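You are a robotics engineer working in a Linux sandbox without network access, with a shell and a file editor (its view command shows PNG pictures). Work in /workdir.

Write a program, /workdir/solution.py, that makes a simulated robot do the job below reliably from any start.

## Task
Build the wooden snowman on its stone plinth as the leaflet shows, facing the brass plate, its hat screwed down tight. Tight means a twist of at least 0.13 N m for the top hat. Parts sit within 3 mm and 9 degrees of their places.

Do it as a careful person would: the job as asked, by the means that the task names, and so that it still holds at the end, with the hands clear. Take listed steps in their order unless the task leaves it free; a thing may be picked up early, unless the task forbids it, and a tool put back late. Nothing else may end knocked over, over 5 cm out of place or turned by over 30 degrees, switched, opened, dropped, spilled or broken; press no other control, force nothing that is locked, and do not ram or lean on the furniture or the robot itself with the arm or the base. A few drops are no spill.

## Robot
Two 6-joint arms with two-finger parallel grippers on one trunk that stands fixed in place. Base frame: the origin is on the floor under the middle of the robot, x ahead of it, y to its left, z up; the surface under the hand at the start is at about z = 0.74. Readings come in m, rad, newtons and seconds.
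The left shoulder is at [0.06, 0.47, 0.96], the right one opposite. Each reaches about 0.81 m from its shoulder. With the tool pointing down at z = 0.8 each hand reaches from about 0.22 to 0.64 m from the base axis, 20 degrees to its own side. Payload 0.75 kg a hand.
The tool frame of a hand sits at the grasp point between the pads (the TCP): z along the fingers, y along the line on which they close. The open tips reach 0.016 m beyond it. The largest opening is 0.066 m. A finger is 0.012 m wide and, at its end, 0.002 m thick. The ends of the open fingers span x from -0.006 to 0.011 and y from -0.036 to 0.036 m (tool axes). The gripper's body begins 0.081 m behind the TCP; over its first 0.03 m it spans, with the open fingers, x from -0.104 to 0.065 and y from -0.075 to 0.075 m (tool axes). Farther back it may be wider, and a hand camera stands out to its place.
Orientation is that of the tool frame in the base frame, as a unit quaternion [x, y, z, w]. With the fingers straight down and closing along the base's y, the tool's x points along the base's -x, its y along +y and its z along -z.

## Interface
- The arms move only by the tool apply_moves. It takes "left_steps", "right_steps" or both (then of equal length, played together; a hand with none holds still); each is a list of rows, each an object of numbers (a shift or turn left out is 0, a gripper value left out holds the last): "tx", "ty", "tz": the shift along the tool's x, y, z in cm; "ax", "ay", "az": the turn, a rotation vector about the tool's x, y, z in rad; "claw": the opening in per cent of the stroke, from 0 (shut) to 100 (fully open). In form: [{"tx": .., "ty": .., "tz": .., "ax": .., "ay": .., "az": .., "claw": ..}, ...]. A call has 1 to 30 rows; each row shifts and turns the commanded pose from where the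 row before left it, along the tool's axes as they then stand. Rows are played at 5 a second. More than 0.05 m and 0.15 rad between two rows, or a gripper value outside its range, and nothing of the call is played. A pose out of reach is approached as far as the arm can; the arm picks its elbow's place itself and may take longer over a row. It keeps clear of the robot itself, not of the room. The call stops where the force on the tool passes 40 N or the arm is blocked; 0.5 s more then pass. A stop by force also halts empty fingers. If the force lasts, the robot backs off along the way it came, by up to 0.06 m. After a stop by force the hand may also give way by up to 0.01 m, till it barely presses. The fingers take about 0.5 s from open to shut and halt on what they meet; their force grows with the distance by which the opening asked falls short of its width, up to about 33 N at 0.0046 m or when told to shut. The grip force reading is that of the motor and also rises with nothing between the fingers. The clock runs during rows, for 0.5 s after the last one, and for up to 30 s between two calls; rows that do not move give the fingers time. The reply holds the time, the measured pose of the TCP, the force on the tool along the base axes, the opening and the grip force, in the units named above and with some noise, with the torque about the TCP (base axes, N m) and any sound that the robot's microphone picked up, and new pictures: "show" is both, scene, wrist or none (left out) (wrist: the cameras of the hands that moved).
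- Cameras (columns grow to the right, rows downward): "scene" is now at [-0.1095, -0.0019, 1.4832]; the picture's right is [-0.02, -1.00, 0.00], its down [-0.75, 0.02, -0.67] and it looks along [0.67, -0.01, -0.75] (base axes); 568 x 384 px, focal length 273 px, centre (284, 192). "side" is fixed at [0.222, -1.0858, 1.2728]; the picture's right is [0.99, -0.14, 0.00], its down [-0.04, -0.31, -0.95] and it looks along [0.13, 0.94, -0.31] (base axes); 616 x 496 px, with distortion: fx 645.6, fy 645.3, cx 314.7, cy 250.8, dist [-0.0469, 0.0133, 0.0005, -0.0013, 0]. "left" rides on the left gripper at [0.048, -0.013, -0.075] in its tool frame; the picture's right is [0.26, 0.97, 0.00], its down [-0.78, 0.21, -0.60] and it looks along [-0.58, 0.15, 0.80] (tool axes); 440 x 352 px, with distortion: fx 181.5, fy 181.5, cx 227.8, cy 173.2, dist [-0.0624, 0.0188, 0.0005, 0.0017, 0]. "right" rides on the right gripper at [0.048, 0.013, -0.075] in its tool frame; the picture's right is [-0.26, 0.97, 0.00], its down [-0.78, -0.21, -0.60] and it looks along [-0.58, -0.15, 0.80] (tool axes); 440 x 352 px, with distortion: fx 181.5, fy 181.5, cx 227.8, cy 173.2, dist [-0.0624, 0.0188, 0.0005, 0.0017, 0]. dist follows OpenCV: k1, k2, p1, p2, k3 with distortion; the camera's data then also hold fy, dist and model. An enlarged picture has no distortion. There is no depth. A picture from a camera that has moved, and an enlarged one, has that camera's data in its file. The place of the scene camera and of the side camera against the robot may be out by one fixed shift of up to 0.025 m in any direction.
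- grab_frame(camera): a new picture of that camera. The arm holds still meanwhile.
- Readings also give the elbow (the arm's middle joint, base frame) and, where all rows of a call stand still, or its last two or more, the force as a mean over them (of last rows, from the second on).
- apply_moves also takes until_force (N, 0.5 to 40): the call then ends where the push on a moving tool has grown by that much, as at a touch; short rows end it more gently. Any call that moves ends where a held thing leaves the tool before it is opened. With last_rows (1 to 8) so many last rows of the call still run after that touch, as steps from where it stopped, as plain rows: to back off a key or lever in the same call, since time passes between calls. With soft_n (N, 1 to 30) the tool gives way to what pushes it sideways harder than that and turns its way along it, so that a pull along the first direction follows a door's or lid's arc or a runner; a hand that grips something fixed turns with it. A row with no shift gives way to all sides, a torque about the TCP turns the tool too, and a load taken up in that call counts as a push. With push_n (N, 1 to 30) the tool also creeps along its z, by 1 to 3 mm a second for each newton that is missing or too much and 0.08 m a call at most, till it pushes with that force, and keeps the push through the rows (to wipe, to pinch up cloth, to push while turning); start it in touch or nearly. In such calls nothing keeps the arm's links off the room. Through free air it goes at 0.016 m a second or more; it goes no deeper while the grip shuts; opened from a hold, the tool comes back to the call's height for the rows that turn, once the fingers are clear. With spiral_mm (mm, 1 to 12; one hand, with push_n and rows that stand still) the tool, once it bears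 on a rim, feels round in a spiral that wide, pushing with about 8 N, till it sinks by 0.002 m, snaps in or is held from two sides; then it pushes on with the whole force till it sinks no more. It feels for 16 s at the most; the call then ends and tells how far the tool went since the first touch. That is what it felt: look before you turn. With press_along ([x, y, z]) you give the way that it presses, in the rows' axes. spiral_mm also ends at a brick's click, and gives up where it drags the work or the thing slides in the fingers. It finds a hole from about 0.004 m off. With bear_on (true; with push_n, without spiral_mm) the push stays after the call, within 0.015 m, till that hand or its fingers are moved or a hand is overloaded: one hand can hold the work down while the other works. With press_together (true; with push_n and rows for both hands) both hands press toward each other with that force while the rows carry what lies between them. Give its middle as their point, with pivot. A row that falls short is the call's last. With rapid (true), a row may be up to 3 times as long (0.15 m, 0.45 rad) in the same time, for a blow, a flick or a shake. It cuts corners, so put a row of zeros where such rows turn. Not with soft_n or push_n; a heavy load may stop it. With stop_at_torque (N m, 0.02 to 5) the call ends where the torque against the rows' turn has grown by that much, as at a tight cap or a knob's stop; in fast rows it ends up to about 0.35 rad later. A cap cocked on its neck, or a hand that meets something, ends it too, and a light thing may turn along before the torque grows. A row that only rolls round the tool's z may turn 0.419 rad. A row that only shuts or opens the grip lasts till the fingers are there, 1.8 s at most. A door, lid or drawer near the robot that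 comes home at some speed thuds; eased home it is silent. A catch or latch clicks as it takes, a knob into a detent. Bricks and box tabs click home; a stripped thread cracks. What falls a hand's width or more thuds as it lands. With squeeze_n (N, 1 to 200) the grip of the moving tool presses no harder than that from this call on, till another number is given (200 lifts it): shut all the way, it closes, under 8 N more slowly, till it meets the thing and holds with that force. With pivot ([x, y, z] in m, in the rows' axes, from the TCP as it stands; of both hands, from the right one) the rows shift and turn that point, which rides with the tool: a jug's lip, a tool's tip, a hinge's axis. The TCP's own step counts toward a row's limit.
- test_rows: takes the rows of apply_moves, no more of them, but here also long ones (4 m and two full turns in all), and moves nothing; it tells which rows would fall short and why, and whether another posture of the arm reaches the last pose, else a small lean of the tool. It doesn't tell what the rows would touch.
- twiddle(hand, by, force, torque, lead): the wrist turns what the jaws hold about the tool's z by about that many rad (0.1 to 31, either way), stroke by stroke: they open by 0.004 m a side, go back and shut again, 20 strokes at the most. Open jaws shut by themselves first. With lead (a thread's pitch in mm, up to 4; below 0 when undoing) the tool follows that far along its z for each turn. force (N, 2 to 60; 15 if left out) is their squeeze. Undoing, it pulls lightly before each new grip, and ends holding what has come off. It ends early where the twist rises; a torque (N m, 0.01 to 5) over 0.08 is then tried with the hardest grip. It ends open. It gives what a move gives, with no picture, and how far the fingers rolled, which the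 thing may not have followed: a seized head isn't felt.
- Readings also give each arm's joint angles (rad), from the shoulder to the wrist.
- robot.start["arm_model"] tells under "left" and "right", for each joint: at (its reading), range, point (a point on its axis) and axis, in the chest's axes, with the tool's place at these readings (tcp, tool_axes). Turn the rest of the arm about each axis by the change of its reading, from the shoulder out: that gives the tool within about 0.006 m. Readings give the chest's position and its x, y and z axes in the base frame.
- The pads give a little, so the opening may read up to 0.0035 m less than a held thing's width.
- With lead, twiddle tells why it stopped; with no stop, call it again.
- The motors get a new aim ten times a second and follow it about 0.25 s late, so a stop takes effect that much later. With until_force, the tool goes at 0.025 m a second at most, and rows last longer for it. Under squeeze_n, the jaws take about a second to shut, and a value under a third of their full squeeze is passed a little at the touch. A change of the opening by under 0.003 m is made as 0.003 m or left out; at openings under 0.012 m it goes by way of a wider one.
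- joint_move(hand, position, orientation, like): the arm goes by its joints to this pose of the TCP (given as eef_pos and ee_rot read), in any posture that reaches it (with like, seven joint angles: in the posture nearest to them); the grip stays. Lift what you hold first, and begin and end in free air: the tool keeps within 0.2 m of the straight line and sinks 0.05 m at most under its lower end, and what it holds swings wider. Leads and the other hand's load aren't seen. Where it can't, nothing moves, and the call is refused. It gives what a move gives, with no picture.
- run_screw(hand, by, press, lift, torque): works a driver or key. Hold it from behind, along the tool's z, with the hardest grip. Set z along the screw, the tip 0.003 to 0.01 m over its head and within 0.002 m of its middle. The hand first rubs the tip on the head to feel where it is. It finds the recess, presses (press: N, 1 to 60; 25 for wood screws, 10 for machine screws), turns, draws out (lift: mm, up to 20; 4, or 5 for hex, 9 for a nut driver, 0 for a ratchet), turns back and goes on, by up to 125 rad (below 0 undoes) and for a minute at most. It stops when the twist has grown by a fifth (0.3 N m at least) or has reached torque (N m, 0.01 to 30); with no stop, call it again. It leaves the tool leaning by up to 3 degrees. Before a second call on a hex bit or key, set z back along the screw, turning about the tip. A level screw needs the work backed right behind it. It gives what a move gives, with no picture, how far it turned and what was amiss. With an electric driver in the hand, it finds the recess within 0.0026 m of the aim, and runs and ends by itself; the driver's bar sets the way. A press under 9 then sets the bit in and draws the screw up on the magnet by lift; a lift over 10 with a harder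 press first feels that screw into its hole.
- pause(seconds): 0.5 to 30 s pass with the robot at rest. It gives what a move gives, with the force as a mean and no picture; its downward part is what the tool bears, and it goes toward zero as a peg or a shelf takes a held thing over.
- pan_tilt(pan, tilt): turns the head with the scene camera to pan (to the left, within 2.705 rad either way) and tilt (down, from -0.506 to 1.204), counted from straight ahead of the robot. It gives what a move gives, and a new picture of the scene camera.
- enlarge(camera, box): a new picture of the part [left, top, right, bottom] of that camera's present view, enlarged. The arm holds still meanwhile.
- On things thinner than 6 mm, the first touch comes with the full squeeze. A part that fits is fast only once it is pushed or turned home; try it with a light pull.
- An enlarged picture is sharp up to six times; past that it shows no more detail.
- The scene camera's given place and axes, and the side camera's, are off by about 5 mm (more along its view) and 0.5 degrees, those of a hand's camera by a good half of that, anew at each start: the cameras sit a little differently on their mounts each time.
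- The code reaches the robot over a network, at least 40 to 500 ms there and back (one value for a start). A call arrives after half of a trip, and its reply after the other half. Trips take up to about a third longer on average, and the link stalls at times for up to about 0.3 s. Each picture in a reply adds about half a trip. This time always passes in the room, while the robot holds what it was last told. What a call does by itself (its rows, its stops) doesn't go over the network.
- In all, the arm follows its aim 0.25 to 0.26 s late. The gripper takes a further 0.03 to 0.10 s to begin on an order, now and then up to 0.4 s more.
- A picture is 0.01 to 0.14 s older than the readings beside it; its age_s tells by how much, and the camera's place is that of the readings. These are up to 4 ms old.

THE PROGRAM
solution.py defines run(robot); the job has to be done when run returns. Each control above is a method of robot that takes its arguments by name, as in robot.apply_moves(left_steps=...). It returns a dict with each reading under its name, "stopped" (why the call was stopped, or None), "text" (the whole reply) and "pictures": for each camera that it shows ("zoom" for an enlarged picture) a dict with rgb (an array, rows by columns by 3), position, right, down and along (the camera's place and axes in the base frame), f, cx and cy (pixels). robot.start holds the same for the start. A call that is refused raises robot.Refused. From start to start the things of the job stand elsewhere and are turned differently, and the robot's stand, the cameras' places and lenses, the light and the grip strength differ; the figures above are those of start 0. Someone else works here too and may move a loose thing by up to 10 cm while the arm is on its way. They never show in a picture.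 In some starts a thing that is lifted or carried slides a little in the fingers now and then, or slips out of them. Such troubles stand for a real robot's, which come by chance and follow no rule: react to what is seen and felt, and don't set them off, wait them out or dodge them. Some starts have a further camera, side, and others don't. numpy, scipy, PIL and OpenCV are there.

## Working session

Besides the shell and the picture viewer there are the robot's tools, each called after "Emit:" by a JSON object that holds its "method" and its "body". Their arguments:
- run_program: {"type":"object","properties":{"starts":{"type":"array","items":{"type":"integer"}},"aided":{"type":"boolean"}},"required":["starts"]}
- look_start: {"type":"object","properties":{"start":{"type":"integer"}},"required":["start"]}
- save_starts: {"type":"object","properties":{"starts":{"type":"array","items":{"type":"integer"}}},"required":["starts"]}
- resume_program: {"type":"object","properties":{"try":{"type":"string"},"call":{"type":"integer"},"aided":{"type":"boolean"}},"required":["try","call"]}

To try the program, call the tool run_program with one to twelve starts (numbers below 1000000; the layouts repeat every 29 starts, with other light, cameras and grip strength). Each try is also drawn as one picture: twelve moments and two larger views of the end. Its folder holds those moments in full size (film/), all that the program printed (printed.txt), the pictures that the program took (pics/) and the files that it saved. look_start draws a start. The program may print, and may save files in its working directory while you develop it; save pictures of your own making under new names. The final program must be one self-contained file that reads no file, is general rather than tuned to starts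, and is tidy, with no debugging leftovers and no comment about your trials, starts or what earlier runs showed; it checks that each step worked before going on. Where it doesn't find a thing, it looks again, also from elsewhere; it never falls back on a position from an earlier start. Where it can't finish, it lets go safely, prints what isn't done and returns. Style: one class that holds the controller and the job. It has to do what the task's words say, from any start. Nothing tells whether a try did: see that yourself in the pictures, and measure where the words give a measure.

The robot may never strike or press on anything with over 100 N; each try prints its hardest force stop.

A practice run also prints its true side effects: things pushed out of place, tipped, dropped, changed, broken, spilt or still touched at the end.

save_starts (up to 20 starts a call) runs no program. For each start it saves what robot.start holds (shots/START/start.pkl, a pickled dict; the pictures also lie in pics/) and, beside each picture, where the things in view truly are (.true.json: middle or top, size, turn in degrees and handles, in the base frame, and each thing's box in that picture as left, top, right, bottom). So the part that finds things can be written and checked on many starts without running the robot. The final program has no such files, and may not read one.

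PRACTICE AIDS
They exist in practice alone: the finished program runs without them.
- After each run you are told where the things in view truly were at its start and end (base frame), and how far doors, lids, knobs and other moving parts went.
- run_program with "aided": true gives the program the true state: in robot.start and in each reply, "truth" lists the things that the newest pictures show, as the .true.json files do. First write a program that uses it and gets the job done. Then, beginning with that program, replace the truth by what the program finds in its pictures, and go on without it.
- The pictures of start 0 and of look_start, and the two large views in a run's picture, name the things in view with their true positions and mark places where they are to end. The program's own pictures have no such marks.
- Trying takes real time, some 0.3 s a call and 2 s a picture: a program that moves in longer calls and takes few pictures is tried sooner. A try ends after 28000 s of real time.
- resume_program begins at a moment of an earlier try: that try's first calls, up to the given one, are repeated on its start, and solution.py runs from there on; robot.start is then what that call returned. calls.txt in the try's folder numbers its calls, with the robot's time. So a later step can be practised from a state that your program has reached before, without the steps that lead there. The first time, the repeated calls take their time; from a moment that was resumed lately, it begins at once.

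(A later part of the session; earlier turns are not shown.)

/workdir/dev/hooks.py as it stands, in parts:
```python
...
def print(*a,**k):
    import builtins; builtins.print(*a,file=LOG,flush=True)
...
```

```bash
cd /workdir; cat src/g_builder.py
```

```text
# ---------------------------------------------------------------- the controller and the job

PLAY = np.array([2.5, 14, 4.5, 5, 3.5, 2.5]) * 1e-3
PARKED = np.array([0, -.3, 1.6, 0, 1.55, 0])
ON_TABLE = np.array([0, 0, 1]), np.array([1, 1, 0])


class Trouble(Exception):
    """A step did not work."""


class Builder:
    def __init__(self, robot):
        self.robot = robot
        self.things = {}
        self.sizes = {name: np.array(raw['rgb'].shape[1::-1]) for name, raw in robot.start['pictures'].items()}
        self.arms = [self.new_arm(name, side) for name, side in SIDES.items()]
        self.note(robot.start)

    def new_arm(self, name, side):
        """An arm's state. `error` is what its readings lack: six joint angles and a shift of its base."""
        start = self.robot.start
        joints = read_joints(start, name)
        hand = body(tool_at(side, joints))
        camera = body(inverse(hand.frame) @ picture(start['pictures'][name]).told, parent=hand)
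        return Record(name=name, side=side, hand=hand, camera=camera, fingers=body(np.eye(4), parent=hand),
                      command=joints, sag=np.zeros(6), error=np.zeros(9), held=None, joints=joints,
                      spread=np.diag(np.array([.012, .015, .015, .045, .045, .045, .012, .012, .012]) ** 2))

    # ------------------------------------------------------------ readings and motion

    def note(self, reply):
        for arm in self.arms:
            joints = read_joints(reply, arm.name)
            way = np.linalg.norm(joints - arm.joints)
            arm.spread = arm.spread + way * np.diag(np.r_[[.004] * 6, [.001] * 3] ** 2)
            arm.joints, arm.width = joints, reply[arm.name + '_grip_width']
            arm.hand.frame = self.true_tool(arm, joints)
        return reply

    def true_tool(self, arm, joints):
        return shift(arm.error[6:]) @ tool_at(arm.side, joints + arm.error[:6])

    def solve(self, arm, tools):
        joints = joints_for(arm.side, shift(-arm.error[6:]) @ tools) - arm.error[:6]
        if not ((joints > LIMITS[:, 0]) & (joints < LIMITS[:, 1])).all():
            raise Trouble(f'a pose is out of the {arm.name} arm\'s reach')
        return joints

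    def play(self, arm, path, **options):
        """Takes the joints along a path, aiming past it by as much as each joint sticks."""
        here, lead, ways, rows = arm.joints, arm.command - arm.joints, np.zeros(6), []
        for joints in path:
            turning = np.abs(joints - here) > .0007
            ways, here = np.where(turning, np.sign(joints - here), ways), np.where(turning, joints, here)
            command = here + np.where(ways, arm.sag + ways * PLAY, lead)
            step = twist(tool_at(arm.side, arm.command), tool_at(arm.side, command))
            rows.append(dict(zip(('ax', 'ay', 'az', 'tx', 'ty', 'tz'), (step * (1, 1, 1, 100, 100, 100)).tolist())))
            arm.command = command
        rows.append({})
        for first in range(0, len(rows), 30):
            reply = self.note(self.robot.apply_moves(**{arm.name + '_steps': rows[first:first + 30]}, **options))
            if reply['stopped']:
                arm.command = arm.joints + arm.sag
                raise Trouble(f'the {arm.name} arm was stopped: {reply["stopped"]}')
        return ways

    def follow(self, arm, path):
        """Plays a path through free air and learns from its end how the joints sag there."""
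        ways = self.play(arm, path)
        if np.abs(arm.joints - path[-1]).max() > .08:
            raise Trouble(f'the {arm.name} arm fell short')
        arm.sag = arm.sag + np.where(ways, .6 * (path[-1] - arm.joints), 0)

    def line(self, arm, tool, pace=12 * MM):
        """The joints' path along a straight line to a tool pose, easing off at its end."""
        start = arm.hand.frame
        step = twist(start, tool)
        count = int(np.ceil(max(np.linalg.norm(step[3:]) / pace, np.linalg.norm(step[:3]) / .06, 1e-3) * 1.5))
        shares = np.sin(np.linspace(0, np.pi / 2, count + 1)[1:])
        return self.solve(arm, np.array([moved(start, step * share) for share in shares]))

    def glide(self, arm, tool, pace=12 * MM):
        self.follow(arm, self.line(arm, tool, pace))

    def solids(self, but=None):
        return TRUNK + [s for thing in self.things.values() if thing is not but
                        for s in solids_at(thing.shape, world(thing))]

    def room(self, arm, joints, solids):
        """How much room the hand, the forearm and a held part have at some joint angles."""
        frames = shift(arm.error[6:]) @ chain(arm.side, joints + arm.error[:6])[0]
        finger = FINGER_SKIN[::2] + Y * arm.width / 2
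        points = [finger, finger * (1, -1, 1), PALM_SKIN]
        if arm.held:
            points.append(carry(arm.held.frame, arm.held.skin))
        points = carry(frames[-1], np.vstack(points))
        forearm = np.linspace(frames[2, :3, 3], frames[3, :3, 3], 8)[2:]
        return min(gaps(points, solids, .04).min(), points[:, 2].min() - TABLE, gaps(forearm, solids, .09).min() - .05)

    def spaced(self, arm, corners):
        """A path through joint angles, in steps that fit into rows."""
        path = []
        for start, end in zip(corners, corners[1:]):
            tools = [tool_at(arm.side, joints) for joints in np.linspace(start, end, 7)]
            steps = np.array([twist(*pair) for pair in zip(tools, tools[1:])])
            count = 6 * max(np.linalg.norm(steps[:, 3:], axis=1).max() / .03, np.linalg.norm(steps[:, :3], axis=1).max() / .11)
            path += list(np.linspace(start, end, 2 + int(max(count, np.abs(end - start).max() / .12)))[1:])
        return path

    def travel(self, arm, goal):
        """Goes to the joint angles by a way that keeps clear of all things."""
        start, solids = arm.joints, self.solids(but=arm.held)
        ends = [(tool_at(arm.side, joints)[:3, 3], self.room(arm, joints, solids)) for joints in (start, goal)]

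        def clear(joints):
            place = tool_at(arm.side, joints)[:3, 3]
            need = min(.03, *(.7 * room - MM + .15 * np.linalg.norm(place - end) for end, room in ends))
            return self.room(arm, joints, solids) >= need

        def raised(joints, height):
            higher = joints_for(arm.side, shift(Z * height) @ tool_at(arm.side, joints))
            straight = np.abs(higher - joints).max() < 1 and (higher > LIMITS[:, 0]).all() and (higher < LIMITS[:, 1]).all()
            return higher if straight else joints - (0, height / .45, 0, 0, 0, 0)

        heights = sorted(itertools.product((0, .04, .08, .14, .22), repeat=2), key=sum)
        detours = [[raised(start, first), raised(goal, second)] for first, second in heights]
        chance = np.random.default_rng(0)
        for _ in range(150):
            detours.append([np.clip(raised(joints, chance.uniform(0, .15)) + chance.normal(0, .1, 6), *(LIMITS.T + [[.1], [-.1]]))
                            for joints in (start, goal)])
        for detour in detours:
            path = self.spaced(arm, [start, *detour, goal])
            halves = [(first + second) / 2 for first, second in zip([start] + path, path)]
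            if all(map(clear, path)) and all(map(clear, halves)):
                return self.follow(arm, path[:-1] + [path[-1] + (path[-2] - path[-1]) * share for share in (.4, .1, 0)])
        raise Trouble(f'no clear way for the {arm.name} arm')

    def park(self, arm):
        """Takes an arm out of the way, and there ties its commanded pose to a known one again."""
        if np.abs(arm.joints - PARKED).max() > .1:
            self.travel(arm, PARKED)
            tool = tool_at(arm.side, PARKED)
            self.note(self.robot.joint_move(hand=arm.name, position=tool[:3, 3].tolist(),
                                            orientation=Rotation.from_matrix(tool[:3, :3]).as_quat().tolist(),
                                            like=np.insert(PARKED, 2, 0).tolist()))
            arm.command, arm.sag = PARKED, np.zeros(6)

    def claw(self, arm, width):
        rows = [{'claw': float(np.clip(100 * width / WIDEST, 0, 100))}, {}]
        self.note(self.robot.apply_moves(**{arm.name + '_steps': rows}))

    # ------------------------------------------------------------ seeing with a hand's camera

    def snap(self, camera, middle=None, zoom=1.0):
        """An undistorted picture of all that a camera sees, or an enlarged one around a pixel."""
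        size = self.sizes[camera]
        half = size / zoom / 2
        middle = half if middle is None else np.clip(middle, half, size - half)
        box = np.rint(np.r_[middle - half, middle + half]).astype(int).tolist()
        return picture(self.robot.enlarge(camera=camera, box=box)['pictures']['zoom'])

    def sights(self, pic, camera, things, screens):
        return [Record(pic=pic, camera=camera, body=thing, screens=[other for other in screens if other is not thing])
                for thing in things]

    def calibrate_camera(self, arm):
        """Finds how the camera truly sits on its hand from the finger tips in its picture."""
        pic = self.snap(arm.name)
        arm.fingers.shape = both_fingers(FINGER_TIP, arm.width)
        sights = self.sights(pic, loosen(arm.camera, doubt(.3, 3)), [arm.fingers], [])
        search(sights, [arm.camera])
        refine(sights, [arm.camera])
        self.show(sights)
        return sights[0].support > .7

    def look(self, arm, focus=None, zoom=3.0):
        """Fits the hand's true pose, and the things in view, to fresh pictures of the hand's camera."""
        pics = [self.snap(arm.name)]
        if focus is not None:
            pics.append(self.snap(arm.name, pixels(pics[0], carry(inverse(world(arm.camera)), focus)), zoom))
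        arm.fingers.shape = both_fingers(WHOLE_FINGER, arm.width)
        believed = arm.hand.frame
        rates = np.hstack([joint_rates(arm.side, arm.joints + arm.error[:6], shift(-arm.error[6:]) @ believed),
                           np.vstack([np.zeros((3, 3)), believed[:3, :3].T])])
        expected = rates @ arm.spread @ rates.T + doubt(.03, .15)
        loosen(arm.hand, expected)
        near = [thing for thing in self.things.values()
                if np.linalg.norm(world(thing)[:3, 3] - believed[:3, 3]) < .4]
        screens = near + [arm.fingers]
        seen = [sight.body for sight in self.sights(pics[0], arm.camera, near, screens) if len(outline(sight).points) > 8]
        for thing in seen:
            loosen(thing, thing.spread + thing.unrest)
        sights = [self.sights(pic, arm.camera, seen, screens) for pic in pics]
        search([sight for sight in sights[0] if sight.body is not arm.held], [arm.hand])
        for sight in sights[0]:
            if sight.body.parent in (None, arm.hand):
                search([sight], [sight.body], 1500)
        refine(sights[0], [arm.hand] + seen, (6, 3, 2) if focus is None else (6, 3))
        if focus is not None:
            refine(sights[0] + sights[1], [arm.hand] + seen, (4, 2, 2))
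        gain = arm.spread @ rates.T @ np.linalg.inv(expected)
        self.innovation = twist(believed, arm.hand.frame)
        arm.error = arm.error + gain @ twist(believed, arm.hand.frame)
        arm.spread = arm.spread - gain @ (expected - arm.hand.spread) @ gain.T
        for group in sights:
            self.show(group)
        return {sight.body.name: sight for sight in sights[0]}

    def show(self, sights):
        pass

    def overlook(self, arm, point, lean=15, turn=0):
        """Looks down on a point from a hand's length or two above it."""
        toward = point - shoulder(arm.side)
        tool = pose(Z * (np.arctan2(toward[1], toward[0]) + turn * DEG), point) @ at((0, 0, 0), -lean * Y) @ at((-40, 0, 240), 180 * Y)
        self.travel(arm, self.solve(arm, tool))
        return self.look(arm)

    # ------------------------------------------------------------ taking and fitting parts

    def add(self, name, kind, frame, spread, parent=None):
        unrest = doubt(.1 * ON_TABLE[0], .3 * ON_TABLE[1]) if parent is None else spread / 25
        self.things[name] = body(frame, spread, parent, name=name, kind=kind, shape=SHAPES[kind], unrest=unrest,
                                 skin=skin(SHAPES[kind], 6 * MM))

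    def attach(self, thing, parent, spread):
        """Lets a thing ride on a hand or another thing from where it is now."""
        thing.frame = world(thing) if parent is None else inverse(world(parent)) @ world(thing)
        thing.parent, thing.spread, thing.unrest = parent, spread, spread / 25

    def take(self, arm, name, hop):
        thing = self.things[name]
        self.claw(arm, opening(hop.width))
        self.travel(arm, self.solve(arm, world(thing) @ hop.grip @ shift(-Z * STANDOFF)))
        for back in (18 * MM, 0):
            self.look(arm)
            self.glide(arm, world(thing) @ hop.grip @ shift(-Z * back))
        for _ in range(4):
            self.look(arm)
            off = twist(arm.hand.frame, world(thing) @ hop.grip)
            print('take off', off[:3] / DEG, off[3:] / MM)
            if np.abs(off[3:]).max() < 1 * MM and np.abs(off[:3]).max() < 1.5 * DEG:
                break
            self.glide(arm, world(thing) @ hop.grip)
        grip = inverse(arm.hand.frame) @ world(thing)
        self.claw(arm, 0)
        print('width', arm.width, hop.width)
        if abs(arm.width - hop.width + 1.5 * MM) > 4 * MM:
            raise Trouble(f'the {name} is not in the fingers')
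        self.attach(thing, arm.hand, doubt(1.5, .7))
        thing.frame = shift(-Y * carry(grip, hop.grip[:3, 3])[1]) @ grip
        arm.held = thing
        before = thing.frame
        self.glide(arm, shift(world(thing)[:3, 2] * (hop.bed + 2 * HOVER)) @ arm.hand.frame, 6 * MM)
        self.look(arm)
        print('in hand', twist(before, thing.frame) / np.repeat([DEG, MM], 3))

    def put(self, arm, name, hop):
        thing, base = self.things[name], self.things['plinth']

        def seat(height):
            return world(base) @ hop.seat @ shift(Z * height)

        def tool(height):
            return seat(height) @ inverse(thing.frame)

        self.travel(arm, self.solve(arm, tool(hop.entry + 2 * HOVER)))
        mouth = seat(hop.mouth)[:3, 3]
        self.look(arm)
        for height in (8, 5, 2.5):
            self.glide(arm, tool(hop.entry + height * MM))
            self.look(arm, mouth)
            print('hover', height, twist(seat(hop.entry), world(thing)) / np.repeat([DEG, MM], 3), (arm.command - arm.joints) * 1e3)
        for height in hop.stages:
            self.play(arm, self.line(arm, tool(height), 4 * MM))
            self.look(arm, mouth)
            print('in', height, twist(seat(0), world(thing)) / np.repeat([DEG, MM], 3), (arm.command - arm.joints) * 1e3)
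        if name == 'hat':
            return
        self.claw(arm, opening(hop.width))
        arm.held = None
        self.attach(thing, base, doubt(2, .6))
        thing.frame = hop.seat.copy()
        self.glide(arm, arm.hand.frame @ shift(-Z * STANDOFF))
        self.look(arm)
        print('left', twist(hop.seat, thing.frame) / np.repeat([DEG, MM], 3))

    def plan(self, name):
        item, thing = PARTS[name], self.things[name]
        solids, best = self.solids(but=thing), (np.inf,)
        for arm in self.arms:
            take, _ = grip_costs(arm.side, item.grips, world(thing), item.bed, solids)
            leave, drops = grip_costs(arm.side, item.grips, world(self.things['plinth']) @ item.seat, item.entry, solids,
                                      np.arange(0, .06, .008) if name == 'large ball' else (0,))
            costs, ways = best_hops(take, leave)
            for turn in range(0, ROUND, ROUND // item.turns):
                if costs[turn] < best[0]:
                    row, spin = ways[turn]
                    drop = drops[row, (spin + turn) % ROUND]
                    stages = [item.entry - 1 * MM, item.entry - 5 * MM, -2 * MM, -4 * MM] if item.entry < .02 else [item.entry - 12 * MM, item.entry - 22 * MM, drop - 2 * MM]
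                    best = costs[turn], arm, Record(grip=item.grips[row].tools[spin], width=item.grips[row].width, bed=item.bed,
                                                    seat=item.seat @ SPINS[turn], entry=item.entry, stages=stages,
                                                    mouth=item.entry - (.02 if item.home is None and name != 'hat' else 0))
        if best[0] == np.inf:
            raise Trouble(f'no grip for the {name}')
        print('PLAN', name, best[0], best[1].name, np.degrees(np.arccos(-best[2].grip[2, 2])), best[2].width, best[2].stages)
        return best[1:]

    def prepare(self):
        self.survey()
        for arm in self.arms:
            self.park(arm)
        for arm in self.arms:
            print('camera', self.calibrate_camera(arm))
            middle = world(self.things['plinth'])[:3, 3] + Y * arm.side * .08
            for lean, turn in ((10, 0), (30, -35 * arm.side)):
                self.overlook(arm, middle, lean, turn)
            self.park(arm)

    def mount(self, name):
        arm, hop = self.plan(name)
        for other in self.arms:
            if other is not arm:
                self.park(other)
        self.take(arm, name, hop)
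        self.put(arm, name, hop)
```

```bash
cd /workdir; cat dev/hooks.py dev/e6.py dev/lay.py load.py mont.py; cat runs/017_start2/log.txt | tail -100
```

```text
import pickle, time, sys, traceback, os
np.set_printoptions(precision=2, suppress=True, linewidth=200)
exec(open('/workdir/dev/lay.py').read())
def overlay(sights, scale=2):
    pic=sights[0].pic
    im=cv2.resize(np.clip(pic.colours[...,::-1],0,255).astype(np.uint8),None,fx=scale,fy=scale,interpolation=cv2.INTER_CUBIC)
    for s in sights:
        l=outline(s)
        if not len(l.points): continue
        off,w=nearest_edges(s.pic,l,3)
        for p,o,ww in zip(l.places,off,w):
            col=(0,255,0) if (ww>.3 and abs(o)<.6) else (0,255,255) if (ww>.3 and abs(o)<1.2) else (255,0,255)
            cv2.circle(im,tuple(int(x) for x in np.rint(((p+.5)*scale-.5)*16)),14,col,-1,cv2.LINE_AA,4)
    return im
LOG=open('log.txt','w')
def print(*a,**k):
    import builtins; builtins.print(*a,file=LOG,flush=True)
class Counter:
    def __init__(s,robot): s.r=robot; s.n=0; s.start=robot.start; s.Refused=robot.Refused; s.last=robot.start
    def __getattr__(s,k):
        f=getattr(s.r,k)
        def g(**kw):
            r=f(**kw); s.n+=1; s.last=r
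            if r.get('stopped') or 'sound' in r['text']: print('  REPLY',s.n,k,r['text'][:400].replace('\n',' | '))
            return r
        return g
class Dev(Builder):
    shown=0
    def show(s,sights):
        if not sights: return
        s.shown+=1; os.makedirs('ov',exist_ok=True)
        cv2.imwrite(f'ov/{s.shown:03d}.jpg',overlay(sights),[cv2.IMWRITE_JPEG_QUALITY,85])
        print(f'  [{s.shown} c{s.robot.n}]',' '.join(f"{getattr(x.body,'name','fing').replace(' ','')[:6]}:{x.count}/{x.support:.2f}" for x in sights if getattr(x,'count',0)>8), getattr(s,'innovation',np.zeros(6))/np.repeat([DEG,MM],3))
    def follow(s,arm,path):
        Builder.follow(s,arm,path); print('   joints off',np.rint((arm.joints-path[-1])*1e3).astype(int),'rows',len(path),'sag',np.rint(arm.sag*1e3).astype(int))
    def survey(s):
        st=int(os.getcwd().split('start')[-1]); F=layout(st%29)
        for n in ('plinth','block'): s.add(n,n,F[n],doubt(.7*ON_TABLE[0],1*ON_TABLE[1]))
        for n,p in PARTS.items():
            if p.home is None: s.add(n,p.kind,F[n],doubt(2*ON_TABLE[0],1.5*ON_TABLE[1]))
            else: s.add(n,p.kind,p.home,doubt((2,2,2 if n=='earmuffs' else 0),.5),s.things['block'])
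    def dump(s,tag):
        pickle.dump({k:v for k,v in vars(s).items() if k!='robot'},open(f'state_{tag.replace(" ","_")}_c{s.robot.n}.pkl','wb'))

def revive(robot,path):
    b=Dev.__new__(Dev); b.robot=Counter(robot); vars(b).update(pickle.load(open(path,'rb'))); b.robot.n=int(path.split('_c')[-1][:-4])
    b.sizes=dict(left=np.array([440,352]),right=np.array([440,352]),scene=np.array([568,384]))
    for n,t in b.things.items():
        t.kind=PARTS[n].kind if n in PARTS else n; t.shape=SHAPES[t.kind]
    return b
def run(robot):
    b=revive(robot,'/workdir/runs/013_start2/state_head_c184.pkl')
    try:
        for n in list(PARTS)[4:8]: b.mount(n); b.dump(n)
    except Exception: print(traceback.format_exc())
import json,glob
NAMES={'large snowball':'large ball','buttoned snowball':'buttoned ball','scarf ring':'scarf','snowman head':'head','top hat':'hat','stone plinth':'plinth','trimmings block':'block','leaflet':'leaflet'}
def frames_from_truth(things):
    F={}
    for t in things:
        n=NAMES.get(t['name'])
        if n:
            c=np.array(t['centre']); c[2]=TABLE+{'large ball':.026,'buttoned ball':.0215,'scarf':.0045,'head':.018}.get(n,0)
            F[n]=pose(Z*t['yaw']*DEG,c)
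    return F
def layout(st):
    F=frames_from_truth([t for f in glob.glob(f'/workdir/shots/{st}/pics/*.true.json') for t in json.load(open(f))['things']])
    return F
import glob
for f in sorted(glob.glob('/workdir/src/*.py'))+['/workdir/dev/tools.py']: exec(compile(open(f).read(),f,'exec'))
exec(open('/workdir/dev/lay.py').read())
import sys,cv2,numpy as np
def mont(files,out,cols=3,w=None):
    ims=[cv2.imread(f) if isinstance(f,str) else f for f in files]
    if w: ims=[cv2.resize(i,(w,int(i.shape[0]*w/i.shape[1])),interpolation=cv2.INTER_AREA) for i in ims]
    H=max(i.shape[0] for i in ims);W=max(i.shape[1] for i in ims)
    rows=(len(ims)+cols-1)//cols
    M=np.zeros((rows*H,cols*W,3),np.uint8)
    for k,i in enumerate(ims):
        r,c=divmod(k,cols);M[r*H:r*H+i.shape[0],c*W:c*W+i.shape[1]]=i
        if isinstance(files[k],str): cv2.putText(M,files[k].split('/')[-1][:-4],(c*W+3,r*H+14),0,0.5,(255,0,255),1)
    cv2.imwrite(out,M)
if __name__=='__main__':
    a=sys.argv[1:]
    cols=int(a[0]); w=int(a[1]) or None
    mont(a[2:],'/workdir/m.png',cols,w)
PLAN nose 4.463859537703382 right 90.00000000000001 0.012400000000000001 [0.009000000000000001, 0.005, -0.002, -0.004]
   joints off [  0 -16  -5   2   6  -1] rows 19 sag [  1 -17  -4  10  -3  -4]
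   joints off [-1 17  7  5 -1 -3] rows 32 sag [  1 -10  -4  -3   1   2]
  [95 c190] plinth:15/0.87 block:131/0.98 nose:24/1.00 [ 0.15 -0.04  0.12 -1.67 -1.48 -1.23]
   joints off [ 2  9 -3 -1  3  0] rows 3 sag [  0 -16  -2  -3  -1   2]
  [96 c192] block:149/0.94 nose:25/1.00 [ 0.07  0.08 -0.01 -0.15 -0.14 -0.16]
   joints off [ 2  5 -5 -4  8  3] rows 2 sag [ -1 -19   1   0  -6   0]
  [97 c194] block:143/0.88 nose:24/1.00 [ 0.02  0.05  0.   -0.15  0.04 -0.15]
take off [ 0.45 -0.22  0.17] [ 0.46 -0.26 -0.79]
width 0.0112 0.012400000000000001
   joints off [-6 -1  4 -4 -7 -2] rows 7 sag [  2 -18  -2   2  -2   1]
  [98 c197] block:154/0.37 nose:52/0.23 [ 0.02 -0.03  0.07  0.94 -0.35  0.27]
in hand [-0.33  0.12 -0.    0.05  0.1   0.12]
   joints off [ 2  4  7  0 -4 -3] rows 67 sag [  1 -20  -6   2   1   3]
  [99 c201] plinth:71/1.00 button:18/0.89 scarf:19/0.89 head:69/0.90 nose:44/0.27 [-0.62 -0.1   0.08 -2.63  3.53  0.67]
   joints off [ 1  0  7 -2 -1 -4] rows 2 sag [  0 -21 -10   3   2   6]
  [100 c204] plinth:65/0.97 largeb:13/1.00 button:23/0.83 scarf:23/0.87 head:74/0.92 nose:40/0.38 [-0.04 -0.02 -0.06 -0.   -0.18 -0.08]
  [101 c204] scarf:24/0.83 head:90/0.89 nose:65/0.18 [-0.04 -0.02 -0.06 -0.   -0.18 -0.08]
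hover 8 [-0.22 -0.11  0.5   3.63  0.38  8.47] [ -2.78  -6.6  -17.49  -1.19   5.82   9.99]
   joints off [ 1  1 -1 -2  2 11] rows 1 sag [  0 -21 -10   4   2  -1]
  [102 c207] plinth:58/0.98 largeb:9/1.00 button:22/0.82 scarf:23/0.74 head:70/0.91 nose:40/0.33 [-0.03  0.01 -0.05 -0.01 -0.05  0.01]
  [103 c207] plinth:9/0.89 scarf:25/0.76 head:67/0.94 nose:66/0.21 [-0.03  0.01 -0.05 -0.01 -0.05  0.01]
hover 5 [-0.2  -0.65  0.03  0.23 -0.35  5.61] [ -3.07  -7.07 -13.81   9.86   3.86  -3.02]
   joints off [  4   0   1   1   4 -11] rows 1 sag [ -3 -21 -10   3   2   6]
  [104 c210] plinth:54/0.94 largeb:12/1.00 button:28/0.89 scarf:25/0.80 head:68/0.90 nose:41/0.37 [ 0.02 -0.01  0.    0.05  0.19 -0.21]
  [105 c210] scarf:25/0.72 head:67/0.87 nose:66/0.21 [ 0.02 -0.01  0.    0.05  0.19 -0.21]
hover 2.5 [-0.4   0.49 -0.08 -0.01 -0.89  5.49] [ -6.83  -6.84 -14.93  -2.07   0.86   7.5 ]
  [106 c213] plinth:53/0.96 largeb:12/1.00 button:25/0.88 scarf:27/0.78 head:72/0.92 nose:41/0.37 [ 0.02 -0.01  0.02 -0.1  -0.16  0.1 ]
  [107 c213] scarf:25/0.68 head:68/0.96 nose:66/0.23 [ 0.02 -0.01  0.02 -0.1  -0.16  0.1 ]
in 0.009000000000000001 [-0.79  0.23 -0.04 -0.98 -2.73 15.02] [-13.29  -5.69 -14.68   0.49  -5.94   9.68]
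  [108 c216] plinth:53/1.00 largeb:10/1.00 button:22/0.82 scarf:24/0.79 head:70/0.93 nose:41/0.32 [ 0.03 -0.02  0.03 -0.15 -0.15  0.  ]
  [109 c216] scarf:24/0.75 head:66/0.92 nose:68/0.16 [ 0.03 -0.02  0.03 -0.15 -0.15  0.  ]
in 0.005 [-1.24  0.6   0.35 -1.2  -4.31 15.26] [-18.93  -4.48 -12.53  16.42  -4.93  -1.93]
  [110 c219] plinth:46/0.98 largeb:9/1.00 button:24/0.88 scarf:24/0.83 head:71/0.93 nose:40/0.38 [-0.02  0.03 -0.09 -0.17  0.26 -0.03]
  [111 c219] scarf:21/0.90 head:59/0.95 nose:67/0.22 [-0.02  0.03 -0.09 -0.17  0.26 -0.03]
in -0.002 [-1.81  0.9   0.12 -1.65 -7.25 15.4 ] [-28.21  -3.58 -13.76   9.16  -5.51   4.19]
  [112 c222] plinth:42/1.00 button:25/0.76 scarf:23/0.78 head:71/0.92 nose:38/0.50 [ 0.01  0.02  0.02  0.29 -0.06 -0.07]
  [113 c222] scarf:19/0.89 head:60/0.92 nose:70/0.16 [ 0.01  0.02  0.02  0.29 -0.06 -0.07]
in -0.004 [-1.96  0.83  0.19 -1.79 -9.03 14.76] [-33.47  -3.37 -13.41   7.4   -7.96   4.13]
   joints off [-1 12 -4  7 -2  3] rows 6 sag [ -2 -28  -8  -1   3   4]
  [114 c225] plinth:56/1.00 largeb:34/0.91 button:64/0.86 scarf:32/0.94 head:63/0.83 nose:22/0.00 [-0.   -0.01  0.04  0.19  0.12  0.24]
left [ 0. -0.  0.  0. -0.  0.]
PLAN left arm 0.42999022488295147 right 30.000000000000004 0.014 [0.012, 0.008, -0.002, -0.004]
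   joints off [-2 -7 -6 -2  2  2] rows 31 sag [ -1 -24  -4   0   2   3]
  [115 c229] block:129/0.14 leftar:31/0.00 righta:30/0.23 earmuf:130/0.03 tree:76/0.00 [-0.89  0.91  0.33  4.6   2.33 -4.25]
   joints off [ 0 -7 -6 -2  0  3] rows 5 sag [ -2 -20   0   2   2   1]
  [116 c231] block:113/0.04 leftar:44/0.02 righta:20/0.15 earmuf:141/0.01 tree:65/0.00 [-0.08 -0.09 -0.05  0.5  -0.31  0.09]
   joints off [  2 -30 -17   9   9 -27] rows 3 sag [-3 -2 10 -4 -4 18]
  [117 c233] block:114/0.04 leftar:42/0.00 righta:21/0.19 earmuf:152/0.01 tree:62/0.00 [-0.01  0.02 -0.01  0.51 -0.21 -0.5 ]
take off [ 0.88 -1.88  0.68] [-0.71 -3.59 17.26]
  REPLY 234 apply_moves time: 336.3 | left_eef_pos: [0.3751, 0.4701, 1.149] | left_ee_rot: [0.001, 0.991, 0.001, 0.136] | left_force: [-0.8, -0.3, -0.5] | left_wrist_torque: [0.04, 0.0, 0.01] | left_grip_width: 0.0557 | left_gripper_force: 0.0 | left_joint angles: [0.0, -0.291, 0.0, 1.602, -0.002, 1.557, -0.002] | left_elbow: [0.0312, 0.4699, 1.264] | right_eef_pos: [0.3085, -0.1679, 0.828] | right_ee_rot: [0.617, 0.748, -0.162, 0.184] | righ
Traceback (most recent call last):
  File "solution.py", line 1044, in run
    for n in list(PARTS)[4:8]: b.mount(n); b.dump(n)
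                               ~~~~~~~^^^
  File "solution.py", line 989, in mount
    self.take(arm, name, hop)
    ~~~~~~~~~^^^^^^^^^^^^^^^^
  File "solution.py", line 908, in take
    self.glide(arm, world(thing) @ hop.grip)
    ~~~~~~~~~~^^^^^^^^^^^^^^^^^^^^^^^^^^^^^^
  File "solution.py", line 747, in glide
    self.follow(arm, self.line(arm, tool, pace))
    ~~~~~~~~~~~^^^^^^^^^^^^^^^^^^^^^^^^^^^^^^^^^
  File "solution.py", line 1025, in follow
    Builder.follow(s,arm,path); print('   joints off',np.rint((arm.joints-path[-1])*1e3).astype(int),'rows',len(path),'sag',np.rint(arm.sag*1e3).astype(int))
    ~~~~~~~~~~~~~~^^^^^^^^^^^^
  File "solution.py", line 733, in follow
    ways = self.play(arm, path)
  File "solution.py", line 728, in play
    raise Trouble(f'the {arm.name} arm was stopped: {reply["stopped"]}')
<run_path>.Trouble: the right arm was stopped: stopped in row 4 (right hand): the force on the tool passed its limit at 40 N (the readings are from after the stop); the commanded pose is now the measured one
```

```bash
cd /workdir; python3 mont.py 3 600 runs/017_start2/ov/{095,097,098,099,104,105,107,115,116}.jpg; ls runs/017_start2 runs/017_start2/pics | head -60
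```

```text
runs/017_start2:
calls.txt
film
film.png
log.txt
ov
pics
printed.txt
solution.py
state_nose_c225.pkl

runs/017_start2/pics:
213_zoom.json
213_zoom.png
220_zoom.json
220_zoom.png
222_zoom.json
222_zoom.png
224_zoom.json
224_zoom.png
227_zoom.json
227_zoom.png
232_zoom.json
232_zoom.png
234_zoom.json
234_zoom.png
235_zoom.json
235_zoom.png
237_zoom.json
237_zoom.png
238_zoom.json
238_zoom.png
240_zoom.json
240_zoom.png
241_zoom.json
241_zoom.png
244_zoom.json
244_zoom.png
245_zoom.json
245_zoom.png
247_zoom.json
247_zoom.png
248_zoom.json
248_zoom.png
250_zoom.json
250_zoom.png
251_zoom.json
251_zoom.png
253_zoom.json
253_zoom.png
254_zoom.json
254_zoom.png
257_zoom.json
257_zoom.png
262_zoom.json
262_zoom.png
264_zoom.json
264_zoom.png
266_zoom.json
266_zoom.png
```

View /workdir/m.png

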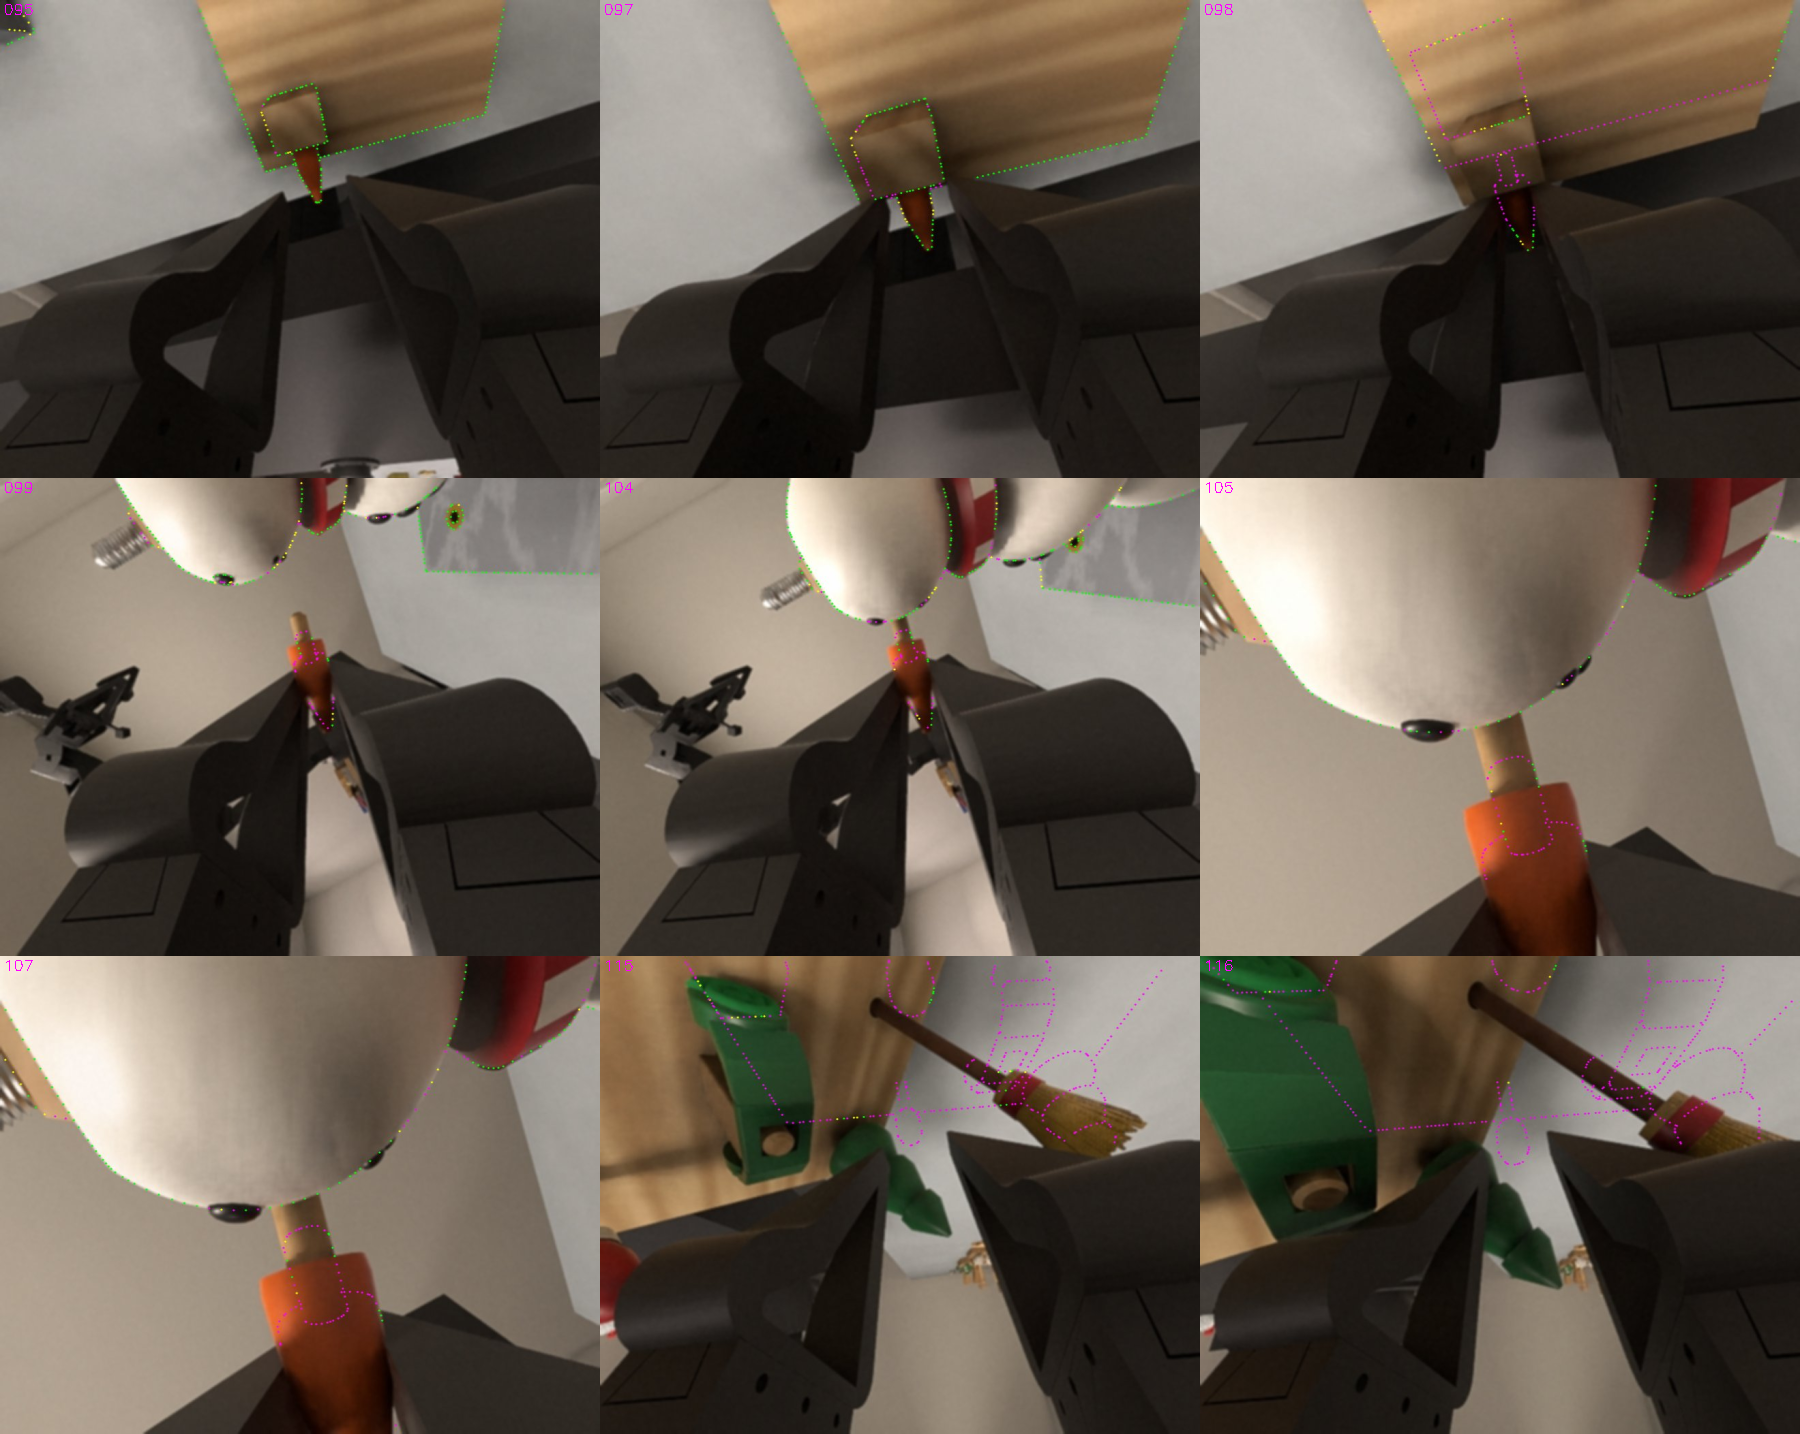

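```bash
cd /workdir; python3 - <<'E'
import json,glob
seen={}
for st in (0,2):
  for f in sorted(glob.glob(f'shots/{st}/pics/*scene.true.json')):
    for t in json.load(open(f))['things']:
        print(st,{k:v for k,v in t.items() if k!='box'})
E
cat dev/rect.py dev/tools.py; ls runs; cat dev/e7.py
```

```text
0 {'name': 'stone plinth', 'centre': [0.437, 0.054, 0.834], 'size': [0.2, 0.13, 0.189], 'yaw': 61.0, 'tilt': 0, 'foot_top_z': [0.74, 0.929]}
0 {'name': 'large snowball', 'centre': [0.28, 0.221, 0.766], 'size': [0.058, 0.058, 0.052], 'yaw': -107.0, 'tilt': 0, 'foot_top_z': [0.74, 0.792]}
0 {'name': 'buttoned snowball', 'centre': [0.358, 0.317, 0.762], 'size': [0.049, 0.049, 0.043], 'yaw': 147.0, 'tilt': 0, 'foot_top_z': [0.74, 0.783]}
0 {'name': 'snowman head', 'centre': [0.444, 0.25, 0.758], 'size': [0.042, 0.042, 0.036], 'yaw': -66.0, 'tilt': 0, 'foot_top_z': [0.74, 0.776]}
0 {'name': 'scarf ring', 'centre': [0.493, 0.322, 0.744], 'size': [0.038, 0.038, 0.009], 'yaw': 54.0, 'tilt': 0, 'foot_top_z': [0.74, 0.749]}
0 {'name': 'earmuff band', 'centre': [0.446, -0.178, 0.783], 'size': [0.059, 0.022, 0.033], 'yaw': -96.0, 'tilt': 0, 'foot_top_z': [0.767, 0.8]}
0 {'name': 'carrot nose', 'centre': [0.321, -0.129, 0.788], 'size': [0.013, 0.013, 0.042], 'yaw': -96.0, 'tilt': 88, 'foot_top_z': [0.781, 0.795]}
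0 {'name': 'mitten arm', 'centre': [0.4, -0.137, 0.784], 'size': [0.014, 0.014, 0.064], 'yaw': -96.0, 'tilt': 0, 'foot_top_z': [0.752, 0.816]}
0 {'name': 'mitten arm', 'centre': [0.392, -0.207, 0.784], 'size': [0.014, 0.014, 0.064], 'yaw': -96.0, 'tilt': 0, 'foot_top_z': [0.752, 0.816]}
0 {'name': 'toy broom', 'centre': [0.502, -0.149, 0.806], 'size': [0.021, 0.021, 0.12], 'yaw': -96.0, 'tilt': 2, 'foot_top_z': [0.746, 0.867]}
0 {'name': 'tall fir tree', 'centre': [0.496, -0.218, 0.798], 'size': [0.042, 0.042, 0.099], 'yaw': -96.0, 'tilt': 0, 'foot_top_z': [0.749, 0.848]}
0 {'name': 'top hat', 'centre': [0.523, 0.221, 0.756], 'size': [0.05, 0.05, 0.032], 'yaw': -116.0, 'tilt': 0, 'foot_top_z': [0.74, 0.772]}
0 {'name': 'trimmings block', 'centre': [0.421, -0.175, 0.771], 'size': [0.13, 0.22, 0.062], 'yaw': -96.0, 'tilt': 0, 'foot_top_z': [0.74, 0.802]}
2 {'name': 'stone plinth', 'centre': [0.405, 0.121, 0.834], 'size': [0.2, 0.13, 0.189], 'yaw': -94.0, 'tilt': 0, 'foot_top_z': [0.74, 0.929]}
2 {'name': 'large snowball', 'centre': [0.275, 0.191, 0.766], 'size': [0.058, 0.058, 0.052], 'yaw': -101.0, 'tilt': 0, 'foot_top_z': [0.74, 0.792]}
2 {'name': 'buttoned snowball', 'centre': [0.369, 0.37, 0.762], 'size': [0.049, 0.049, 0.043], 'yaw': 13.0, 'tilt': 0, 'foot_top_z': [0.74, 0.783]}
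2 {'name': 'snowman head', 'centre': [0.474, 0.282, 0.758], 'size': [0.042, 0.042, 0.036], 'yaw': 48.0, 'tilt': 0, 'foot_top_z': [0.74, 0.776]}
2 {'name': 'scarf ring', 'centre': [0.372, 0.294, 0.744], 'size': [0.038, 0.038, 0.009], 'yaw': -160.0, 'tilt': 0, 'foot_top_z': [0.74, 0.749]}
2 {'name': 'earmuff band', 'centre': [0.362, -0.137, 0.783], 'size': [0.059, 0.022, 0.033], 'yaw': -95.0, 'tilt': 0, 'foot_top_z': [0.767, 0.8]}
2 {'name': 'carrot nose', 'centre': [0.235, -0.092, 0.788], 'size': [0.013, 0.013, 0.042], 'yaw': -95.0, 'tilt': 88, 'foot_top_z': [0.781, 0.795]}
2 {'name': 'mitten arm', 'centre': [0.314, -0.098, 0.784], 'size': [0.014, 0.014, 0.064], 'yaw': -95.0, 'tilt': 0, 'foot_top_z': [0.752, 0.816]}
2 {'name': 'mitten arm', 'centre': [0.308, -0.168, 0.784], 'size': [0.014, 0.014, 0.064], 'yaw': -95.0, 'tilt': 0, 'foot_top_z': [0.752, 0.816]}
2 {'name': 'toy broom', 'centre': [0.416, -0.108, 0.806], 'size': [0.021, 0.021, 0.12], 'yaw': -95.0, 'tilt': 2, 'foot_top_z': [0.746, 0.867]}
2 {'name': 'tall fir tree', 'centre': [0.413, -0.177, 0.798], 'size': [0.042, 0.042, 0.099], 'yaw': -95.0, 'tilt': 0, 'foot_top_z': [0.749, 0.848]}
2 {'name': 'top hat', 'centre': [0.54, 0.183, 0.756], 'size': [0.05, 0.05, 0.032], 'yaw': -75.0, 'tilt': 0, 'foot_top_z': [0.74, 0.772]}
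2 {'name': 'trimmings block', 'centre': [0.336, -0.135, 0.771], 'size': [0.13, 0.22, 0.062], 'yaw': -95.0, 'tilt': 0, 'foot_top_z': [0.74, 0.802]}
2 {'name': 'leaflet', 'centre': [0.707, 0.136, 0.873], 'size': [0.42, 0.193, 0.265], 'yaw': -92.0, 'tilt': 0, 'foot_top_z': [0.74, 1.005]}
import sys; sys.path.insert(0,'/workdir/dev'); sys.path.insert(0,'/workdir')
from base import *
from mont import mont
def rect(p,T,o,u,v,ur,vr,sc,grid=5):
    us=np.arange(ur[0],ur[1],1/sc); vs=np.arange(vr[1],vr[0],-1/sc)
    U,V=np.meshgrid(us,vs); P=np.array(o)+U[...,None]*1e-3*np.array(u)+V[...,None]*1e-3*np.array(v)
    uv=(proj(p,T,P)-0.5).astype(np.float32)
    im=cv2.remap(np.ascontiguousarray(p['rgb'][...,::-1]),uv[...,0],uv[...,1],cv2.INTER_CUBIC)
    ov=im.copy()
    for a in range(int(np.ceil(ur[0]/grid))*grid,int(ur[1])+1,grid):
        x=int(round((a-ur[0])*sc)); cv2.line(ov,(x,0),(x,im.shape[0]),(255,255,0),1)
        if a%(2*grid)==0: cv2.putText(im,str(a),(x+1,10),0,0.35,(255,0,255),1); cv2.putText(ov,str(a),(x+1,10),0,0.35,(255,0,255),1)
    for a in range(int(np.ceil(vr[0]/grid))*grid,int(vr[1])+1,grid):
        y=int(round((vr[1]-a)*sc)); cv2.line(ov,(0,y),(im.shape[1],y),(255,255,0),1)
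        if a%(2*grid)==0: cv2.putText(im,str(a),(1,y-1),0,0.35,(255,0,255),1); cv2.putText(ov,str(a),(1,y-1),0,0.35,(255,0,255),1)
    return cv2.addWeighted(im,0.7,ov,0.3,0)
import pickle, os, sys, time
np.set_printoptions(precision=4, suppress=True, linewidth=160)
def overlay(sights, scale=2):
    pic=sights[0].pic
    im=cv2.resize(np.clip(pic.colours[...,::-1],0,255).astype(np.uint8),None,fx=scale,fy=scale,interpolation=cv2.INTER_CUBIC)
    for s in sights:
        l=outline(s)
        if not len(l.points): continue
        off,w=nearest_edges(s.pic,l,3)
        for p,o,ww in zip(l.places,off,w):
            col=(0,255,0) if (ww>.3 and abs(o)<.6) else (0,255,255) if (ww>.3 and abs(o)<1.2) else (255,0,255)
            cv2.circle(im,tuple(int(x) for x in np.rint(((p+.5)*scale-.5)*16)),14,col,-1,cv2.LINE_AA,4)
    return im
def mont(files,out='/workdir/m.png',cols=3,w=None):
    ims=[cv2.imread(f) if isinstance(f,str) else f for f in files]
    if w: ims=[cv2.resize(i,(w,int(i.shape[0]*w/i.shape[1])),interpolation=cv2.INTER_AREA) for i in ims]
    H=max(i.shape[0] for i in ims);W=max(i.shape[1] for i in ims)
    rows=(len(ims)+cols-1)//cols
    M=np.zeros((rows*H,cols*W,3),np.uint8)
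    for k,i in enumerate(ims):
        r,c=divmod(k,cols);M[r*H:r*H+i.shape[0],c*W:c*W+i.shape[1]]=i
        cv2.putText(M,files[k].split('/')[-1][:-4] if isinstance(files[k],str) else str(k),(c*W+3,r*H+14),0,0.5,(255,0,255),1)
    cv2.imwrite(out,M)
def undist(p):
    if p.get('dist') is None: return p
    K=np.array([[p['f'],0,p['cx']-.5],[0,p['fy'],p['cy']-.5],[0,0,1]])
    return dict(p,rgb=cv2.undistort(p['rgb'],K,np.array(p['dist'])),dist=None)
def dimfit(build, params, sights, bodies, step=0.3, sweeps=3, scale=0.7):
    """params: dict name->mm; build(params)->shape for sights flagged .dim"""
    def cost(pp):
        sh=build(Record(**pp)); c=0
        for s in sights:
            if not getattr(s,'dim',True): continue
            s.shape=sh; l=outline(s,1.5)
            if len(l.points)<3: continue
            off,w=nearest_edges(s.pic,l,4); k=max(scale,s.pic.focal*0.25e-3/np.linalg.norm(world(s.camera)[:3,3]-world(s.body)[:3,3]))
            c+=np.sum(w*(1-1/(1+(off/k)**2)))/max(np.sum(w),1e-6)
        return c
    for sw in range(sweeps):
        cost(params); refine(sights,bodies,(4,2,2))
        for k in params:
            ds=np.arange(-3,4)*step*(1 if sw<sweeps-1 else .5)
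            cs=np.array([cost(dict(params,**{k:params[k]+d})) for d in ds]); i=int(cs.argmin()); d=ds[i]
            if 0<i<6: d+= (ds[1]-ds[0])*.5*(cs[i-1]-cs[i+1])/max(cs[i-1]+cs[i+1]-2*cs[i],1e-9)
            params[k]=round(float(params[k]+d),2)
        print(round(cost(params),3),params)
    return params
def fingers0(w):
    P=[(x,y,z) for x,y0,y1,z in [(-6,0,2,16),(6,0,2,16),(-22,4,22,-36),(22,4,22,-36),(30,5,27,-45),(30,5,27,-55),(-27,5,27,-57),(-20,6,27,-80),(20,6,27,-80)] for y in (y0,y1)]
    return shape(*[polyhedron((np.array(P)+[0,w*500,0])*[1,s,1]) for s in (1,-1)])
def readpose(r,h): return pose(Rotation.from_quat(r[h+'_ee_rot']).as_matrix(),r[h+'_eef_pos'])
def dimfit(build, params, sights, bodies, reaches=(8,8,6,6,4,4,3,3), prior=2.0, quiet=False):
    from scipy.spatial import cKDTree
    keys=list(params); p0=np.array([params[k] for k in keys],float); p=p0+1e-3*np.arange(len(keys))/len(keys)
    mk=lambda v: build(Record(**dict(zip(keys,v))))
    for reach in reaches:
        sh=mk(p); alt=[]
        for i in range(len(keys)):
            q=p.copy(); q[i]+=1e-4; alt.append(mk(q))
        A=[];b=[];W=[];S=[]; trees={}
        for s in sights:
            dim=getattr(s,'dim',True); nm=getattr(s,'name',None)
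            pick=lambda x:(x[nm] if isinstance(x,dict) else x)
            if dim: s.shape=pick(sh)
            l=outline(s,3)
            if len(l.points)<3: continue
            off,w=nearest_edges(s.pic,l,reach); J=(l.normals[:,None]@pixel_rates(s,l,bodies))[:,0]; D=np.zeros((len(off),len(keys)))
            rel=inverse(world(s.camera))@world(s.body)
            if dim:
              for i,a in enumerate(alt):
                E=pick(a).edges[:,:3]
                if (nm,i) not in trees: trees[nm,i]=cKDTree(E)
                d,j=trees[nm,i].query(l.points); D[:,i]=np.where(d<1e-6,((pixels(s.pic,carry(rel,E[j]))-l.places)*l.normals).sum(1)/1e-4,0)
            k=max(1,s.pic.focal*0.25e-3/np.linalg.norm(rel[:3,3]))
            A.append(np.c_[J,D*prior]/k);b.append(off/k);W.append(w)
        A=np.vstack(A);b=np.concatenate(b);W=np.concatenate(W); x0=np.concatenate([i.amounts for i in bodies]+[(p-p0)/prior]); st=np.zeros(len(x0))
        for sc in np.geomspace(reach,max(.6,reach/4),6):
            t=W/(1+((b-A@st)/sc)**2)**2; I=A.T@(A*t[:,None])+np.eye(len(x0)); st=np.linalg.solve(I,A.T@(t*b)-x0)
        nudge(bodies,st[:-len(keys)]); p=p+st[-len(keys):]*prior
    sd=np.sqrt(np.diag(np.linalg.inv(I)))[-len(keys):]*prior
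    print(' '.join(f'{k}={v:.2f}({e:.2f})' for k,v,e in zip(keys,p,sd)))
    return dict(zip(keys,p))
002_start0
003_start0
004_start2
005_start2
006_start2
007_start0
008_start0
009_start2
010_start2
011_start2
012_start2
013_start2
014_start2
015_start2
016_start2
017_start2
def run(robot):
    b=Dev(Counter(robot)); b.survey(); rng=np.random.default_rng(0); out=[]
    for arm in b.arms: b.park(arm)
    arm=b.arms[0]
    q0=joints_for(1,pose(Z*-1.0,(.36,.2,.98))@at((0,0,0),-30*Y)@at((0,0,0),20*Z)@at((0,0,0),180*Y)); b.travel(arm,q0); T0=tool_at(1,q0)
    def rec(tag,r):
        b.note(r); out.append((tag,arm.joints-q0,twist(T0,pose(Rotation.from_quat(r['left_ee_rot']).as_matrix(),r['left_eef_pos']))))
    def go(tag,rows,**k): rec(tag,robot.apply_moves(left_steps=rows,**k))
    for k in range(36): go('az',[{'az':.0013},{}])
    for k in range(30): go('ax',[{'ax':.0013},{}])
    r=robot.apply_moves(left_steps=[{}],show='wrist'); print(r['text']); print({k:v for k,v in r['pictures']['left'].items() if k!='rgb'})
    pickle.dump(out,open('tests.pkl','wb'))
```

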